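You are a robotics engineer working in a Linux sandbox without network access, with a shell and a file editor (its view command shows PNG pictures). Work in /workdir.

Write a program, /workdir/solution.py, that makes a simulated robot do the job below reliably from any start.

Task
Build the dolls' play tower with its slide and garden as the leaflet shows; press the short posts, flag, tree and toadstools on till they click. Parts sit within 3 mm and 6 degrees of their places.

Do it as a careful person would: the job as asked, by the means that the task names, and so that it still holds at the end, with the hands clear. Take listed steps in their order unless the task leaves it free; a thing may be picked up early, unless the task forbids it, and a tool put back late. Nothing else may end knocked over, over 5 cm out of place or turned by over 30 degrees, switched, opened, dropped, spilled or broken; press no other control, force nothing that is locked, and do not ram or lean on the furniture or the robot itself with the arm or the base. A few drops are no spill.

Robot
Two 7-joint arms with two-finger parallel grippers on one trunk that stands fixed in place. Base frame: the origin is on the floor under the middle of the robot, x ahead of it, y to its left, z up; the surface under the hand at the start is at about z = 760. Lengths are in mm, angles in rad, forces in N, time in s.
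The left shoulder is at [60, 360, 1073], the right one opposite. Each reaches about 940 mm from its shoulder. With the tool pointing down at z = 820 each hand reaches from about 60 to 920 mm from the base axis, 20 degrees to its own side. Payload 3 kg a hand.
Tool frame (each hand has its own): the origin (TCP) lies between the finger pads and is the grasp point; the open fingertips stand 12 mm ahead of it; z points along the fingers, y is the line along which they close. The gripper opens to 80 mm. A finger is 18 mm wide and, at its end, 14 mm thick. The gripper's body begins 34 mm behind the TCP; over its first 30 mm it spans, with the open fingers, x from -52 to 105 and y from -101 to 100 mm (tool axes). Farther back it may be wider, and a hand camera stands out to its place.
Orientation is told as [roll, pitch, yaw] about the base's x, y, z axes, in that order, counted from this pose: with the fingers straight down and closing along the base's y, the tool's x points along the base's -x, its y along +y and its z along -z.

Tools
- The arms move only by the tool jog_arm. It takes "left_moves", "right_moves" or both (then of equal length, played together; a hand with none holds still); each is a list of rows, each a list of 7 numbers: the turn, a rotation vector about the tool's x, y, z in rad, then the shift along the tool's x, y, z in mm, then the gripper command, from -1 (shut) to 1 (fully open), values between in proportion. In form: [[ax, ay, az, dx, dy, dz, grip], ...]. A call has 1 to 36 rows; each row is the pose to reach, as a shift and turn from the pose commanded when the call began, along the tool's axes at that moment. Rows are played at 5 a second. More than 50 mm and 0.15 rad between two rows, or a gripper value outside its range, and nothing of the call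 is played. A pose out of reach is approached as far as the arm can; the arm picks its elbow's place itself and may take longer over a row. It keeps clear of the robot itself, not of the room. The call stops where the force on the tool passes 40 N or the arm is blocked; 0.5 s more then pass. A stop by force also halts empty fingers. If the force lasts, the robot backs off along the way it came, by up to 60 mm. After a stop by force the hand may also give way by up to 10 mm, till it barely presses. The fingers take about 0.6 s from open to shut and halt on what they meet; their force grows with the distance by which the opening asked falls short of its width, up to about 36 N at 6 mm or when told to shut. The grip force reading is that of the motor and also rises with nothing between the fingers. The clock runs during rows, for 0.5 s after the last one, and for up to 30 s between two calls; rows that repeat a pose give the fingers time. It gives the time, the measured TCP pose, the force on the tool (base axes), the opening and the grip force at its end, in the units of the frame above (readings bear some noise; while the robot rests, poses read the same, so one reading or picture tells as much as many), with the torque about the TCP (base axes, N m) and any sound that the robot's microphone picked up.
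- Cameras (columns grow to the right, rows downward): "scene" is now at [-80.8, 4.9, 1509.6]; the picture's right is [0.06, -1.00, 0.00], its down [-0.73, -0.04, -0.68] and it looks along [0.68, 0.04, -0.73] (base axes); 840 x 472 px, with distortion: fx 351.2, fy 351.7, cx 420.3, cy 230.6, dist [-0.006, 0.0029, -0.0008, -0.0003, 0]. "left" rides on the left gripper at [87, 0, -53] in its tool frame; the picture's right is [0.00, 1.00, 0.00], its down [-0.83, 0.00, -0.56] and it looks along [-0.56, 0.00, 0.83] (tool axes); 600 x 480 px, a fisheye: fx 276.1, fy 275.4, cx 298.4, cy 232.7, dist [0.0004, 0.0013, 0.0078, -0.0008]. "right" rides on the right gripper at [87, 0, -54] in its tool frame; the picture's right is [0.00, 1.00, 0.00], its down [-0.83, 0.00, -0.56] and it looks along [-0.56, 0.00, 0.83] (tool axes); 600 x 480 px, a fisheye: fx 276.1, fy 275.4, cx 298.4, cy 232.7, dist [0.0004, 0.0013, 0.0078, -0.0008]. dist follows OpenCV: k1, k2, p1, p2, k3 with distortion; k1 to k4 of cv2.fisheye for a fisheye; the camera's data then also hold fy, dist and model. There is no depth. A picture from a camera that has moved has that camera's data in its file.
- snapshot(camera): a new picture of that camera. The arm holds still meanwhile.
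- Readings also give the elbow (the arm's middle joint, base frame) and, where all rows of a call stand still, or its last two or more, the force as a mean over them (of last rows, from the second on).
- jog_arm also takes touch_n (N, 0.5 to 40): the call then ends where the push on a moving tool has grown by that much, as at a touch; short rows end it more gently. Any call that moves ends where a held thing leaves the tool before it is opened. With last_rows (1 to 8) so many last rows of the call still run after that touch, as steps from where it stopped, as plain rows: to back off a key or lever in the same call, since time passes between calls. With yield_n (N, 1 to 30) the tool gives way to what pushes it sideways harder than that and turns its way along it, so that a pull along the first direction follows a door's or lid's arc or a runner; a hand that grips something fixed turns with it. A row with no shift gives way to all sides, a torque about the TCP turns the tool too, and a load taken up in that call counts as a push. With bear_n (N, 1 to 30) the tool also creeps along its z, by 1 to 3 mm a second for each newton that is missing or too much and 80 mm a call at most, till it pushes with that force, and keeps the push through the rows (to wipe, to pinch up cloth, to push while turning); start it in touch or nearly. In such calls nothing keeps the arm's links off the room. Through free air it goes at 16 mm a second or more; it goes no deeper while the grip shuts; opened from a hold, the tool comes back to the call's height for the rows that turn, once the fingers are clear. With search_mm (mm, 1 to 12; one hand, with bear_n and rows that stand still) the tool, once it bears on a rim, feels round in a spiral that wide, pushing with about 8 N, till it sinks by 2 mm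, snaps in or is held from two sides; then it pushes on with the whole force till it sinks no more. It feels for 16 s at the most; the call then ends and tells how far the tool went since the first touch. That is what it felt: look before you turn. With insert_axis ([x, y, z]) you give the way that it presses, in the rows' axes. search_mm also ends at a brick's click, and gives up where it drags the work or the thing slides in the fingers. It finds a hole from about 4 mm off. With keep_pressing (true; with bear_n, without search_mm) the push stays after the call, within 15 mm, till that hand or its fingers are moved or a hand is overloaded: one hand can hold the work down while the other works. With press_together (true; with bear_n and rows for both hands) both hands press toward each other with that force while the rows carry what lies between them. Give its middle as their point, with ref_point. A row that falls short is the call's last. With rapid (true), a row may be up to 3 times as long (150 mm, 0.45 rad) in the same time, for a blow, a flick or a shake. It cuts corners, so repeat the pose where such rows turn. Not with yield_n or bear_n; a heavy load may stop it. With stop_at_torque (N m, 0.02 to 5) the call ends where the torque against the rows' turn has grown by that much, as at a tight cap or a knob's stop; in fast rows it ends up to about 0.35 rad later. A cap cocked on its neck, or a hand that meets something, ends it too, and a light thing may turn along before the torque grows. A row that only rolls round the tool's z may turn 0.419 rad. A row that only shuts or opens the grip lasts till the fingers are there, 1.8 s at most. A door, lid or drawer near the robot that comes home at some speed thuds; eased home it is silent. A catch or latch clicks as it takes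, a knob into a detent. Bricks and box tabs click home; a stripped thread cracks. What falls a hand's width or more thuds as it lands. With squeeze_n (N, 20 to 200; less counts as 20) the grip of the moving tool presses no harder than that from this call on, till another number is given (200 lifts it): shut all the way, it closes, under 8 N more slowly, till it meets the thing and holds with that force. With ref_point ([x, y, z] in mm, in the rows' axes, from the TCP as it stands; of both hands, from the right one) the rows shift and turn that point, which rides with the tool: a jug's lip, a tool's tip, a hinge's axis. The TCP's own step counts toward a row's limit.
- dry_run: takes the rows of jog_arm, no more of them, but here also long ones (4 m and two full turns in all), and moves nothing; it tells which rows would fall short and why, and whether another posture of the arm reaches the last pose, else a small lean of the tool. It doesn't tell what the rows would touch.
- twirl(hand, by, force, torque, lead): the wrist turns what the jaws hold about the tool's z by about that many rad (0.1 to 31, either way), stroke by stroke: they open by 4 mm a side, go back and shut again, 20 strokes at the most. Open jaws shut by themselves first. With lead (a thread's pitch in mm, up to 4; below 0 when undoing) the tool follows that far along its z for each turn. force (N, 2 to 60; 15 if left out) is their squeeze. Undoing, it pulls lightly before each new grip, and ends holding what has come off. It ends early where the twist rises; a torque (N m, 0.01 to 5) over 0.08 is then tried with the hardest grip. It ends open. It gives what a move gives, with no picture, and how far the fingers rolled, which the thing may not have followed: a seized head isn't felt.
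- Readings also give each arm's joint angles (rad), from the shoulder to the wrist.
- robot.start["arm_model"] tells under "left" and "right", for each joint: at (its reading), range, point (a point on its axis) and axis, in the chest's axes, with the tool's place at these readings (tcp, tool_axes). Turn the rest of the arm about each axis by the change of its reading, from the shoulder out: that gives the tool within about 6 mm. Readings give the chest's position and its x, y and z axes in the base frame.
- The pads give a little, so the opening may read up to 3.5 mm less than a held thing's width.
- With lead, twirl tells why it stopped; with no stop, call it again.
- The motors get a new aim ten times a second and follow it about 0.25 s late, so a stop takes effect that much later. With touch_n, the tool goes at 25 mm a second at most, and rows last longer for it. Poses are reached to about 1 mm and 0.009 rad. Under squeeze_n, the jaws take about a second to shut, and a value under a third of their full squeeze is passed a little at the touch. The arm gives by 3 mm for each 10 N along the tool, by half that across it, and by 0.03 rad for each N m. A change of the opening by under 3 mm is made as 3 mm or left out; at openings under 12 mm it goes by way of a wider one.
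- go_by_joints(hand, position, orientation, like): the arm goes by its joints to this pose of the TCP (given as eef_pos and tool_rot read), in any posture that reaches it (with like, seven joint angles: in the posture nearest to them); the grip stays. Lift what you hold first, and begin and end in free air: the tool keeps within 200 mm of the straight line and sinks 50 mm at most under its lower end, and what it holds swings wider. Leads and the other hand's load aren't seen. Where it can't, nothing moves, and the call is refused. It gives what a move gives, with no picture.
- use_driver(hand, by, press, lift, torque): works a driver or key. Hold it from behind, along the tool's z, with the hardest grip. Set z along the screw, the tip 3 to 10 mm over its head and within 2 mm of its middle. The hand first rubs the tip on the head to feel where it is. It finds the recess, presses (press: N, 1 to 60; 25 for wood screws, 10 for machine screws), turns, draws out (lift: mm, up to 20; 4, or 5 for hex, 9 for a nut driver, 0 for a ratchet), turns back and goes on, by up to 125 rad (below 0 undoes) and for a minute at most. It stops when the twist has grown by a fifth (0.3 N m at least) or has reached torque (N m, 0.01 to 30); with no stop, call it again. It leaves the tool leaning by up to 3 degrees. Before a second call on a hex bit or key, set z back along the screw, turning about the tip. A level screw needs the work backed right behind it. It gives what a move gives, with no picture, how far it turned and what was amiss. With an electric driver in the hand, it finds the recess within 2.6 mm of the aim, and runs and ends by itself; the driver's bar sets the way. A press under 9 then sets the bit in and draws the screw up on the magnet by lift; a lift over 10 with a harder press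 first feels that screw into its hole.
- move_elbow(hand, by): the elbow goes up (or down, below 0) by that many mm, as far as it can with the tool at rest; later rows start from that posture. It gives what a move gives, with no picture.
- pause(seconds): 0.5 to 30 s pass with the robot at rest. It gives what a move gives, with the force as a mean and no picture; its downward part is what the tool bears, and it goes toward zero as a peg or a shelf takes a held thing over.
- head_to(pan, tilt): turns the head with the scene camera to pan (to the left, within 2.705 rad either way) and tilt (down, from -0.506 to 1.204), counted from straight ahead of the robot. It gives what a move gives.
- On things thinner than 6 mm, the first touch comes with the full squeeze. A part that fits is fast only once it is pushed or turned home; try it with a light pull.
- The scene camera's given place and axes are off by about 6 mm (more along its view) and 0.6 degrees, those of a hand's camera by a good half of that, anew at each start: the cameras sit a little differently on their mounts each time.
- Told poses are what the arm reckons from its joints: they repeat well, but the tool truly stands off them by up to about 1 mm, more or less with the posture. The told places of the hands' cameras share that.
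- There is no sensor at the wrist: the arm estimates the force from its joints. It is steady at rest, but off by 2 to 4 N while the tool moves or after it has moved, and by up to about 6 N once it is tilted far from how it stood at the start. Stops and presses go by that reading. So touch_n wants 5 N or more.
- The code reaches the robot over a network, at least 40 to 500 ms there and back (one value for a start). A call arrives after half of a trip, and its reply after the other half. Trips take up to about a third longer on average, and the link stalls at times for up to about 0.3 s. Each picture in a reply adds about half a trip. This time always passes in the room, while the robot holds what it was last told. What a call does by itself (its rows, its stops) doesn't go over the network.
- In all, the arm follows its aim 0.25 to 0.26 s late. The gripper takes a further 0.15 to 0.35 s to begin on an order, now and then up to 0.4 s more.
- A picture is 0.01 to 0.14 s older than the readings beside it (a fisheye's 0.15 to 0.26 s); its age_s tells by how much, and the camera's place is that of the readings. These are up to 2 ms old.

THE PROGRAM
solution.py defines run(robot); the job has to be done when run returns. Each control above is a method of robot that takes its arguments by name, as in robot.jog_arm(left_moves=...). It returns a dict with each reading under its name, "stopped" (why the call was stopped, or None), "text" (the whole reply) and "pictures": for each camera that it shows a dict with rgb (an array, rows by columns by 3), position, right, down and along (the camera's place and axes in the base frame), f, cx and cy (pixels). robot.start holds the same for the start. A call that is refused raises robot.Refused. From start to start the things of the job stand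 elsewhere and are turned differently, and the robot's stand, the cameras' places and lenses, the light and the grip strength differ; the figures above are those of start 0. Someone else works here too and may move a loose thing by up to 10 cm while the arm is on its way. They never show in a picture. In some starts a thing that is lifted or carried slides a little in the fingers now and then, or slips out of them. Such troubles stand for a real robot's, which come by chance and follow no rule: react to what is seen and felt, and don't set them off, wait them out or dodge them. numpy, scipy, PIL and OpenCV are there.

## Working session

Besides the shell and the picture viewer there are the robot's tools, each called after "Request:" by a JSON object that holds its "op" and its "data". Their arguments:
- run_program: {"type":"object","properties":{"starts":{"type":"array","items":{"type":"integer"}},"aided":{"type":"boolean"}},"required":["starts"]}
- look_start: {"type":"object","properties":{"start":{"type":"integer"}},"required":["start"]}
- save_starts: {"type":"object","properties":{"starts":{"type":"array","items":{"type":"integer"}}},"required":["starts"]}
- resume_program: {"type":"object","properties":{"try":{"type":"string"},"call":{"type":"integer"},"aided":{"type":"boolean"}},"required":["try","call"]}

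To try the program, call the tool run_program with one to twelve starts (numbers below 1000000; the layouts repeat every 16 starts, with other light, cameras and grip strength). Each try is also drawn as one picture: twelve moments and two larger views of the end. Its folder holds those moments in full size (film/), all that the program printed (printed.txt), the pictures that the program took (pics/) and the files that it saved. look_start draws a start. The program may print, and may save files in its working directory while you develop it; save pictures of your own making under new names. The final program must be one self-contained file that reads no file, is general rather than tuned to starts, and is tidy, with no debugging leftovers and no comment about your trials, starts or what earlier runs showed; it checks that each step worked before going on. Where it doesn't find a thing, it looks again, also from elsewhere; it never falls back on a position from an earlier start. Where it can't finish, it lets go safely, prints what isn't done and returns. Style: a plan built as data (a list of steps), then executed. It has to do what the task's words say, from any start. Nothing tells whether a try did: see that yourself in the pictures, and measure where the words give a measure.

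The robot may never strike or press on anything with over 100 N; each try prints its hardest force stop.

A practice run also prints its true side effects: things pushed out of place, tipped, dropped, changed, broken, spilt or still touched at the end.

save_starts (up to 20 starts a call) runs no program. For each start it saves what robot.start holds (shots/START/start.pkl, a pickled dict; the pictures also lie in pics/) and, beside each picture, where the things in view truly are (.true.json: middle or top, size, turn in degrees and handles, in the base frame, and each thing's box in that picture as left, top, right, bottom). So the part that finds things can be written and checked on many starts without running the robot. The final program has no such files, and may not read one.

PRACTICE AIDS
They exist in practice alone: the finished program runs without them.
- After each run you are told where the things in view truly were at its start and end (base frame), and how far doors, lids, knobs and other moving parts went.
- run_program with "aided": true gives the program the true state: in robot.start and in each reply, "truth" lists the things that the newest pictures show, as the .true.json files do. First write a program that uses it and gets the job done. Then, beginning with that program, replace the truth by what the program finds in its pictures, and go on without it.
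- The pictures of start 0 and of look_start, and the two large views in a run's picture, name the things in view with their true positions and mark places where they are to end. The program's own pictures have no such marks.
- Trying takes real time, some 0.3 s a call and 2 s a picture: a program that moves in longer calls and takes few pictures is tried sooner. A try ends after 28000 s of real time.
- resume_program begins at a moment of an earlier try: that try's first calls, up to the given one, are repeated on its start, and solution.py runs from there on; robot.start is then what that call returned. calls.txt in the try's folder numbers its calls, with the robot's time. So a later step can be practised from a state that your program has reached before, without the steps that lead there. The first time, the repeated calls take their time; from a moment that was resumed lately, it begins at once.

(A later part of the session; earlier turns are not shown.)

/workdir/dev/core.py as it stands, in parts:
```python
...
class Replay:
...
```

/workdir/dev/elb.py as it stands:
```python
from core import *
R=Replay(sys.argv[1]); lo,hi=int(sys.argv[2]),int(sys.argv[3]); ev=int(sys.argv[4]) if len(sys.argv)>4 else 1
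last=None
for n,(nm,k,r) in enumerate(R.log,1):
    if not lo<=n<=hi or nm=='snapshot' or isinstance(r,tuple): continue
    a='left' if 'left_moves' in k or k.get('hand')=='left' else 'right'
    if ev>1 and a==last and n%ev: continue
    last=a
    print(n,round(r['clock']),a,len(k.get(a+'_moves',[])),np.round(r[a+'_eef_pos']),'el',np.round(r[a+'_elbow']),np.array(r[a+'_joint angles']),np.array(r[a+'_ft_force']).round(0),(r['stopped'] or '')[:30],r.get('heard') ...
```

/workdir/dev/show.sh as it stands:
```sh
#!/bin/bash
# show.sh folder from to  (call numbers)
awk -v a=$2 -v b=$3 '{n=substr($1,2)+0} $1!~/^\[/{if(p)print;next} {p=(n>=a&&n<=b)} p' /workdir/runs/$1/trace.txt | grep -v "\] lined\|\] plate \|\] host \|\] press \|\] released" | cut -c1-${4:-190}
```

View /workdir/runs/018_start30/film.png

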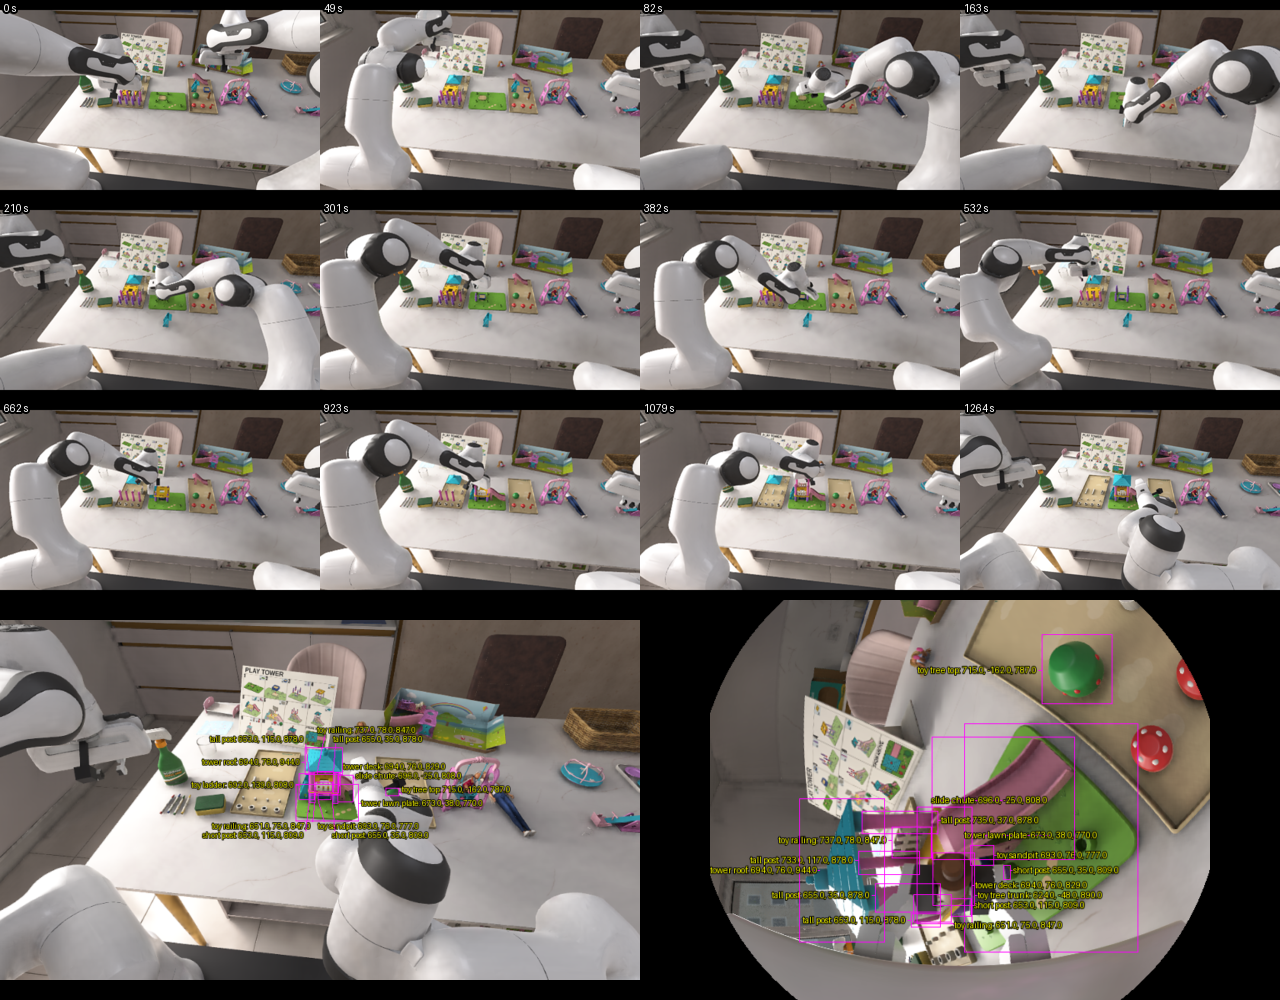

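```bash
cd /workdir; grep -h "DROP" runs/018_start2[6789]/trace.txt runs/018_start31/trace.txt; echo; dev/show.sh 018_start27 205 246; echo; grep -n "DROP flag" -A 40 runs/018_start31/trace.txt | cut -c1-200
```

```text
[194] DROP deck [616.53 279.81 896.91]
[274] DROP ladder [569.37 121.02 885.73]
[238] DROP ladder [364.16 -29.86 864.66]
[94] DROP short post 1 [591.93  59.76 828.47]
[455] DROP roof [872.46 207.5  860.62]
[522] DROP flag [ 620.03  -72.19 1022.2 ]
[93] DROP short post 1 [506.08  72.81 849.43]
[220] DROP deck [ 658.09 -137.4   936.78]
[318] DROP slide [ 494.34 -121.4   867.79]
[642] DROP crown [ 588.8  -169.88  964.27]
[88] DROP sandpit [ 770.03 -353.96  806.33]
[348] DROP railing 2 [688.58 125.2  883.75]
[496] DROP roof [826.15 216.15 833.75]
[567] DROP flag [ 610.6  -250.35 1022.46]

[207] placed short post 4 [-0.43  0.9   0.95] [ 0.13 -0.14 -0.06] 0.89 0.92 329 plate [524.93 -75.3  760.  ]
[207] state deck
[207] == deck deck left 0 0 (0, 34, 4) 1.1
[213] part [ 0.28 -0.37  0.21 -0.    0.   -0.  ] 0.73 0.99 715
[218] hold [ 1.1 -0.6  0.2] [ 0.1 -0.4  0.4] 0.75 0.88 356 
[218] off [ 1.1  -2.65 73.12] 0.3
[220] hold [ 1.  -0.4  0.1] [-0.  -0.4  0.2] 0.77 0.87 359 
[220] off [-0.21  0.29 36.8 ] 0.2
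[222] hold [ 1.  -0.5  0.2] [ 0.1 -0.4  0.3] 0.77 0.88 368 
[222] off [-0.38  0.43 26.32] 0.3
[224] sunk [ 0.44 -0.39  0.47] [0.4 1.1 2.7]
[230] placed deck [0.02 0.7  0.46] [-0.23  0.31 -0.22] 0.78 0.88 882 plate [526.33 -73.07 760.  ]
[230] state ladder
[230] == ladder ladder left 8 8 (-2, 0, 58) 0.4
[234] part [ 1.3   1.57 -0.01  0.    0.    0.01] 0.8 1.0 1381
[238] DROP ladder [364.16 -29.86 864.66]
[239] heard thud, thud
[240] TROUBLE the held thing left the tool (emulated)
[244] short 552.5923723686379 1.3086798519565985 ngles: [-1.796, -1.286, 0.934, 2.499, 0.895, 1.689, -0.826]
right_elbow: [189.0, -92.0, 1209.0]
left joints allow a turn about the tool's z of: [0.0, -1.745]
chest position: [0.0, 0.1, 1073.1]
chest axes: [[1.0, 0.0001, 0.0], [-0.0001, 1.0, -0.0001], [0.0, 0.0001, 1.0]]
head pan, tilt: [0.033, 0.85]
[244] TROUBLE the arm fell short
[245] short 552.5404691061094 1.3086798519565985 
right_joint angles: [-1.796, -1.286, 0.934, 2.499, 0.895, 1.689, -0.826]
right_elbow: [189.0, -92.0, 1209.0]
left joints allow a turn about the tool's z of: [0.0, -1.745]
chest position: [0.0, 0.0, 1073.1]
chest axes: [[1.0, 0.0, 0.0], [0.0, 1.0, 0.0], [0.0, 0.0, 1.0]]
head pan, tilt: [0.033, 0.85]
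[245] TROUBLE the arm fell short
[246] short 552.5404691061094 1.3086798519565985 
right_joint angles: [-1.796, -1.286, 0.934, 2.499, 0.895, 1.689, -0.826]
right_elbow: [189.0, -92.0, 1209.0]
left joints allow a turn about the tool's z of: [0.0, -1.745]
chest position: [0.0, 0.0, 1073.1]
chest axes: [[1.0, 0.0, 0.0], [0.0, 1.0, 0.0], [0.0, 0.0, 1.0]]
head pan, tilt: [0.033, 0.85]

390:[567] DROP flag [ 610.6  -250.35 1022.46]
391-[568] heard thud
392-[569] TROUBLE the held thing left the tool (emulated)
393-[589] locate flag [ 671. -221.  777.] | 350 [ 661. -238.  772.] 82 0.77 0.95 | 343 [ 661. -238.  772.] 82 0.76 0.95 | 341 [ 661. -238.  772.] 82 0.76 0.95
394-[589] == flag None right 0 None None 1.1
395-[593] part [0.69 0.48 0.2  0.   0.   0.  ] 0.85 0.94 323
396-[595] TROUBLE the fingers shut on nothing
397-[598] unsure flag 0.0 0.0 219 5
398-[606] locate flag [ 669. -242.  774.] | 249 [ 655. -258.  773.] 93 0.81 0.96 | 246 [ 655. -257.  775.] 97 0.88 0.97 | 243 [ 655. -257.  775.] 97 0.87 0.97
399-[615] locate flag [ 586. -261.  781.] | 12 [ 586. -258.  800.] 172 0.33 0.54 | 9 [ 592. -258.  789.] 161 0.38 0.51 | 4 [ 593. -258.  789.] 66 0.13 0.47
400-[624] locate flag [654. -59. 880.] | 1 [647. -60. 897.] 102 0.26 0.39 | 1 [650. -48. 891.] 94 0.43 0.24 | 0 [648. -53. 894.] 102 0.25 0.38
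401-[642] locate flag [ 588. -324.  781.] | 13 [ 600. -314.  790.] 161 0.38 0.58 | 7 [ 587. -309.  764.] 0 0.25 0.75 | 7 [ 605. -318.  795.] 102 0.18 0.46
402-[659] locate flag [668. -76. 852.] | 1 [670. -72. 863.] 151 0.19 0.23 | 1 [672. -73. 863.] 164 0.19 0.18 | 1 [668. -74. 869.] 151 0.17 0.18
403-[678] locate flag [945.  35. 786.] | 5 [954.  55. 788.] 102 0.20 0.24 | 5 [954.  55. 788.] 102 0.19 0.24 | 5 [956.  54. 785.] 81 0.21 0.24
404-[687] locate flag [695.   5. 841.] | 1 [694.   7. 858.] 160 0.24 0.30 | 0 [696.  14. 855.] 142 0.15 0.20 | 0 [691.   8. 851.] 161 0.13 0.14
405-[706] locate flag [ 601. -313.  782.] | 12 [ 586. -304.  795.] 102 0.22 0.48 | 5 [ 597. -309.  764.] 0 0.24 0.56 | 5 [ 593. -310.  764.] 0 0.21 0.60
406-[715] locate flag [ 606. -251.  782.] | 9 [ 596. -243.  797.] 160 0.31 0.56 | 9 [ 600. -255.  805.] 175 0.25 0.44 | 8 [ 596. -245.  802.] 159 0.23 0.64
407-[724] locate flag [ 593. -281.  835.] | 5 [ 589. -277.  834.] 148 0.18 0.41 | 5 [ 587. -280.  839.] 141 0.17 0.39 | 4 [ 586. -283.  826.] 58 0.15 0.36
408-[753] locate flag [573. -49. 852.] | 0 [581. -58. 852.] 0 0.07 0.03 | 0 [581. -47. 847.] 35 0.05 0.05 | 0 [574. -48. 850.] 28 0.06 0.03
409-[763] locate flag [555.  12. 872.] | 0 [550.  19. 875.] 94 0.02 0.04 | 0 [555.  25. 879.] 93 0.02 0.03 | 0 [549.  18. 874.] 91 0.02 0.03
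410-[773] locate flag [ 670. -242.  774.] | 227 [ 655. -257.  773.] 93 0.77 0.96 | 217 [ 655. -257.  774.] 96 0.83 0.95 | 217 [ 655. -257.  774.] 95 0.82 0.95
411-[782] locate flag [ 593. -259.  781.] | 12 [ 590. -258.  792.] 140 0.35 0.65 | 7 [ 599. -257.  802.] 159 0.23 0.59 | 6 [ 599. -256.  805.] 174 0.22 0.44
412-[791] locate flag [ 598. -313.  782.] | 13 [ 600. -314.  787.] 159 0.43 0.58 | 9 [ 598. -306.  791.] 163 0.34 0.68 | 7 [ 600. -316.  802.] 159 0.24 0.58
413-[817] locate flag [680. -76. 840.] | 1 [683. -73. 844.] 147 0.28 0.30 | 1 [683. -70. 854.] 160 0.25 0.30 | 1 [678. -71. 847.] 162 0.26 0.36
414-[836] locate flag [945.  34. 785.] | 8 [939.  13. 786.] 99 0.24 0.27 | 6 [958.  52. 771.] 57 0.22 0.26 | 6 [938.  13. 787.] 102 0.20 0.25
415-[845] locate flag [695.   5. 841.] | 0 [689.   7. 849.] 164 0.19 0.16 | 0 [694.  13. 850.] 145 0.14 0.12 | 0 [690.  17. 843.] 125 0.28 0.05
416-[864] locate flag [ 593. -281.  835.] | 6 [ 589. -277.  834.] 151 0.18 0.43 | 5 [ 595. -285.  845.] 166 0.17 0.35 | 5 [ 587. -282.  841.] 143 0.16 0.39
417-[892] locate flag [553.  12. 875.] | 0 [548.  15. 873.] 81 0.04 0.04 | 0 [546.  15. 871.] 67 0.03 0.04 | 0 [550.  20. 876.] 93 0.03 0.03
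418-[902] locate flag [571. -48. 853.] | 0 [573. -42. 857.] 60 0.07 0.09 | 0 [578. -57. 854.] 0 0.06 0.08 | 0 [572. -45. 853.] 31 0.06 0.11
```

View /workdir/runs/018_start26/film.png

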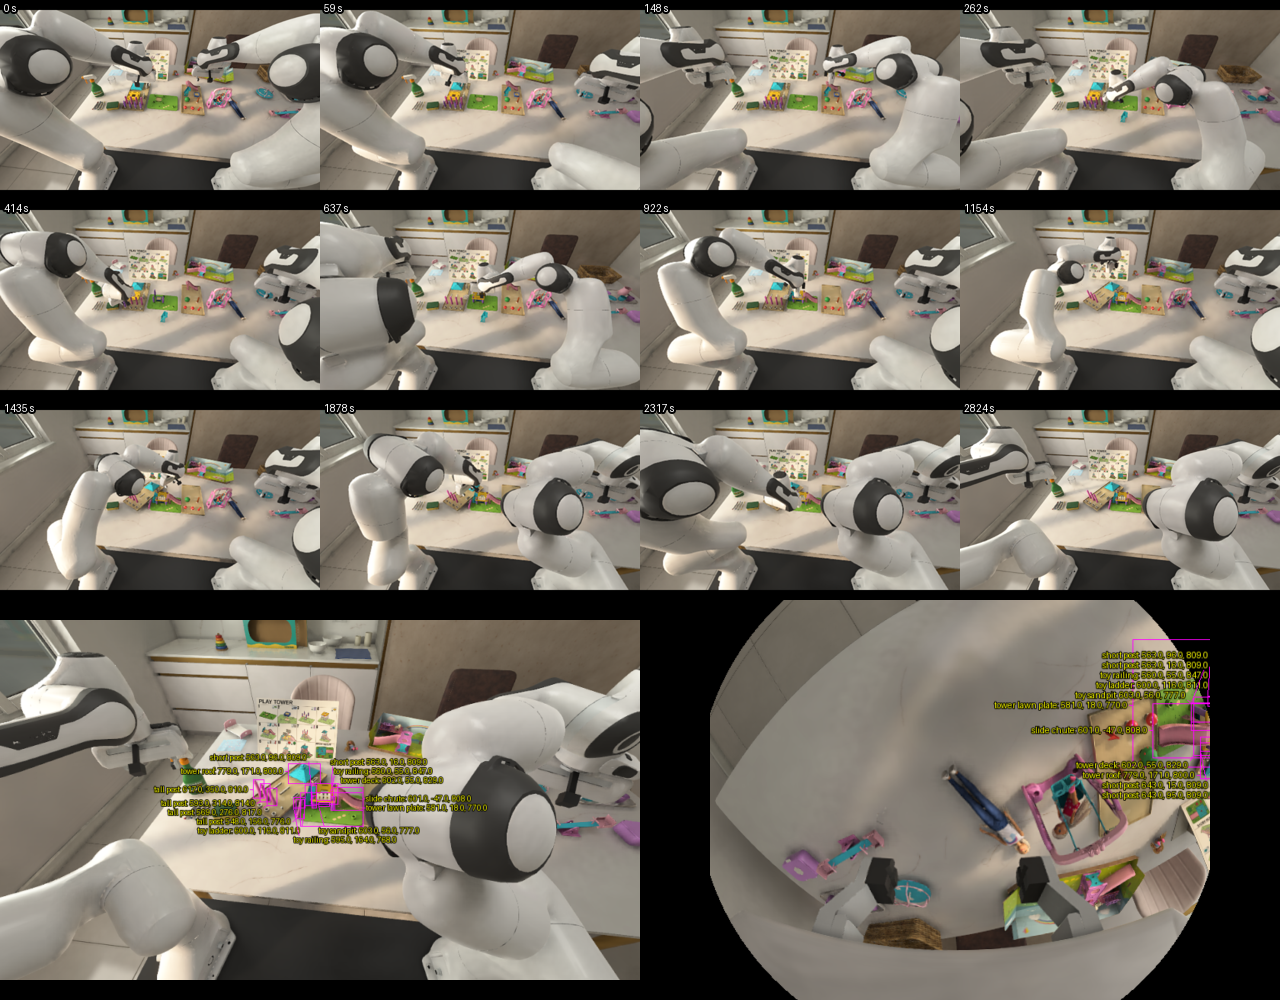

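```bash
cd /workdir; dev/show.sh 018_start26 270 480 170 | grep -v "\] off\|\] sunk"; cd dev; python elb.py 018_start27 225 246;  python - <<'EOF'
from core import *
R=Replay('018_start27'); print(R.log[243][2]['text'][:900])
EOF
```

```text
[270] part [ 2.39 -1.38  0.03  0.    0.    0.  ] 0.75 0.99 1093
[274] DROP ladder [569.37 121.02 885.73]
[275] heard thud
[276] TROUBLE the held thing left the tool (emulated)
[296] locate ladder [528.  38. 792.] | 2063 [542.  72. 778.] 76 0.81 0.98 | 2059 [542.  72. 778.] 76 0.81 0.98 | 2057 [542.  72. 778.] 76 0.81 0.98
[296] == ladder ladder left 52 24 (-2, 0, 58) 1.6
[300] part [ 1.09  0.27  0.96 -0.    0.   -0.  ] 0.79 0.96 1450
[305] hold [-0.3  0.1  0.1] [ 0.2 -0.5 -0.6] 0.83 0.95 1018 
[307] hold [-0.3  0.1  0.1] [ 0.1 -0.5 -0.7] 0.81 0.94 994 
[309] hold [-0.2  0.1  0.1] [ 0.1 -0.5 -0.7] 0.73 0.95 894 
[322] placed ladder [ 1.5  -0.89 -1.22] [-0.63  0.16 -0.83] 0.73 1.0 1124 plate [596.91  48.29 760.  ]
[322] state slide
[322] == slide slide right 8 8 (-28, 0, 63) 1.8
[327] part [-0.07 -0.09  0.02  0.    0.   -0.  ] 0.92 0.99 540
[332] hold [-0.4  0.1  0.2] [-0.1  0.3  0.3] 0.83 0.88 293 
[334] hold [-0.4  0.   0.2] [-0.   0.2  0.3] 0.84 0.87 300 
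[336] hold [-0.7  0.   0.3] [0.  0.3 0.3] 0.83 0.88 300 
[343] search 2 [ 1.11 -2.46  0.2 ] stopped in row 2 (right hand): it sank and bears again, or is held from two sides; the commanded pose is now the measured one
[350] placed slide [-0.31  0.41  1.62] [ 0.04  0.41 -0.64] 0.83 0.89 542 plate [596.5   48.47 760.  ]
[350] state railing 1
[350] == railing railing 1 left 0 0 (0, 0, 33) 1.7
[355] part [ 0.02 -0.05 -0.09 -0.    0.    0.  ] 0.95 0.99 693
[360] hold [-0.5  0.1 -0.2] [-0.2  0.  -0.1] 0.95 1.00 285 [-1.5  0.1  1.6] [-0.2 -0.3 -0.2] 0.97 0.98 307 SLID
[362] hold [-0.3 -0.  -0. ] [-0.1 -0.  -0. ] 1.00 1.00 318 
[364] hold [-0.3 -0.  -0.1] [-0.1  0.  -0. ] 1.00 1.00 318 
[386] placed railing 1 [ 1.54 -0.45 -1.75] [ 0.07  0.46 -0.22] 0.86 0.92 559 plate [597.47  48.11 760.  ]
[386] state railing 2
[386] == railing None left 0 None None 0.7
[390] part [-0.07 -1.16 -0.16  0.    0.    0.03] 0.66 0.92 551
[392] TROUBLE the fingers shut on nothing
[395] unsure railing 0.28 0.58 429 6
[395] == railing None left 18 None None 1.5
[397] unsure railing 0.35 0.6 250 7
[399] unsure railing 0.26 0.57 291 7
[399] part [-0.67 -1.36  0.06 -0.    0.    0.13] 0.24 0.55 103
[399] TROUBLE the railing does not show clearly
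[409] locate railing [618. 197. 783.] | 692 [618. 214. 778.] 99 0.72 0.93 | 691 [618. 214. 778.] 99 0.72 0.92 | 689 [618. 214. 778.] 99 0.73 0.92
[409] == railing None left 26 None None 0.6
[414] part [-0.97  0.16  0.31  0.   -0.    0.  ] 0.77 0.98 903
[416] TROUBLE the fingers shut on nothing
[419] moved tall post [-8.96 10.74  0.1 ] 0.0 0.84 5
[419] moved tall post [-8.29 10.72  0.01] 0.0 0.92 5
[419] unsure railing 0.32 0.57 707 4
[419] == railing None left 18 None None 0.7
[421] elsewhere railing [-14.39   8.4    3.49] 0.27 0.49 0.67
[421] TROUBLE not where it was: railing
[431] locate railing [601. 201. 783.] | 812 [598. 221. 777.] 97 0.75 0.92 | 811 [598. 221. 777.] 96 0.75 0.93 | 808 [598. 221. 774.] 90 0.68 0.92
[431] moved tall post [-5.98  9.38 -0.06] 0.0 0.67 5
[431] == railing None left 0 None None 0.4
[435] part [ 0.31 -0.36  0.14  0.   -0.   -0.  ] 0.71 0.85 347
[439] heard thud
[439] TROUBLE stopped in row 6 (left hand): the held thing left the tool; the commanded pose is now the measured one
[442] unsure roof 0.0 0.0 279 13
[442] unsure tall post 0.0 0.0 167 6
[442] unsure tall post 0.0 0.0 211 5
[442] unsure tall post 0.0 0.0 173 5
[442] unsure tall post 0.0 0.08 188 5
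[442] unsure plate 0.16 0.45 507 10
[468] locate railing [804. 135. 817.] | 1 [823. 126. 845.] 129 0.07 0.09 | 0 [814. 130. 843.] 141 0.04 0.05 | 0 [785. 109. 834.] 90 0.02 0.06
[477] locate railing [791. 156. 829.] | 3 [797. 137. 842.] 89 0.12 0.15 | 1 [799. 144. 854.] 115 0.09 0.14 | 1 [789. 122. 829.] 66 0.07 0.10
225 612 left 9 [496. -13. 836.] el [ 216.  219. 1323.] [ 0.75  0.45 -0.04  2.13  0.05  0.56  0.53] [1. 1. 3.] stopped in row 5 (left hand):  
226 614 left 2 [496. -13. 836.] el [ 216.  219. 1323.] [ 0.75  0.45 -0.04  2.13  0.05  0.57  0.53] [1. 1. 2.]  
227 617 left 5 [496. -13. 880.] el [ 199.  236. 1341.] [ 0.75  0.35 -0.04  2.13  0.04  0.66  0.54] [ 2.  2. -2.]  
229 622 left 16 [492. -45. 918.] el [ 203.  243. 1342.] [ 0.61  0.35  0.16  2.01 -0.17  0.84 -0.78] [ 1.  1. -1.]  
231 627 left 9 [306. -11. 926.] el [ 164.  369. 1382.] [-0.95  0.29  1.85  2.63 -0.4   0.51 -0.34] [-0.  1.  0.]  
233 632 left 8 [306. -20. 865.] el [ 184.  310. 1371.] [-0.19  0.24  1.09  2.62 -0.39  0.33 -0.33] [2. 2. 1.]  
235 636 left 10 [307. -24. 821.] el [ 222.  286. 1347.] [ 0.11  0.36  0.73  2.57 -0.65  0.24 -0.13] [1. 2. 1.]  
236 639 left 2 [307. -24. 821.] el [ 222.  286. 1347.] [ 0.11  0.36  0.74  2.57 -0.65  0.24 -0.13] [1. 2. 1.]  
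237 641 left 4 [307. -24. 835.] el [ 212.  294. 1354.] [ 0.03  0.33  0.83  2.58 -0.58  0.27 -0.18] [-1.  2. -1.]  
238 645 left 11 [364. -30. 926.] el [ 162.  320. 1381.] [-0.45  0.18  1.33  2.47 -0.34  0.55  0.31] [-3.  3. -1.]  
239 646 left 2 [364. -31. 926.] el [ 163.  321. 1380.] [-0.45  0.18  1.33  2.47 -0.34  0.55  0.31] [-0.  2. -0.]  thud, thud
240 649 left 2 [364. -31. 926.] el [ 164.  321. 1380.] [-0.45  0.18  1.33  2.47 -0.34  0.55  0.31] [-0.  2. -0.]  
241 650 left 2 [364. -31. 926.] el [ 164.  321. 1380.] [-0.45  0.18  1.33  2.47 -0.34  0.55  0.31] [-0.  2. -0.]  
242 652 left 2 [364. -31. 926.] el [ 164.  321. 1380.] [-0.45  0.18  1.33  2.47 -0.34  0.55  0.31] [-0.  2. -0.]  
244 655 left 23 [ 358.  -24. 1007.] el [ 164.  392. 1381.] [-1.06  0.35  1.99  2.43 -0.47  0.81  0.41] [ 2.  0. -1.]  
245 656 left 21 [ 358.  -24. 1008.] el [ 164.  393. 1381.] [-1.06  0.36  1.99  2.43 -0.47  0.81  0.41] [ 2.  0. -1.]  
246 657 left 21 [ 358.  -24. 1008.] el [ 164.  393. 1381.] [-1.06  0.36  1.99  2.43 -0.47  0.81  0.41] [ 2.  0. -1.]  
clock: 654.8
left_eef_pos: [358.0, -24.3, 1007.2]
left_tool_rot: [-0.004, -0.108, -0.841]
left_ft_force: [1.9, 0.2, -1.2]
left_wrist_torque: [-0.17, 0.27, 0.01]
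left_width: 59.1
left_grip_force: 0.0
left_joint angles: [-1.063, 0.354, 1.991, 2.428, -0.466, 0.806, 0.41]
left_elbow: [163.9, 392.2, 1381.0]
left hand out of reach, approached as far as the arm can: row 3 (row 3: the arm would meet the other arm; short by 23.0 mm and 0.0 rad)
right_eef_pos: [380.2, -519.1, 1098.1]
right_tool_rot: [0.006, -0.002, -0.464]
right_ft_force: [-0.3, 2.0, -0.2]
right_wrist_torque: [-0.13, -0.1, 0.11]
right_width: 0.0
right_grip_force: 24.6
right_joint angles: [-1.796, -1.286, 0.934, 2.499, 0.895, 1.689, -0.826]
right_elbow: [189.0, -92.0, 1209.0]
left joints allow a turn about the tool's z of: [0.0, -1.745]
chest position: [0.0, 0.1, 1073.1]
chest axes: [[1.0, 0.0001, 0.0], [-0.0001, 1.0, -0.0001], [0.
```

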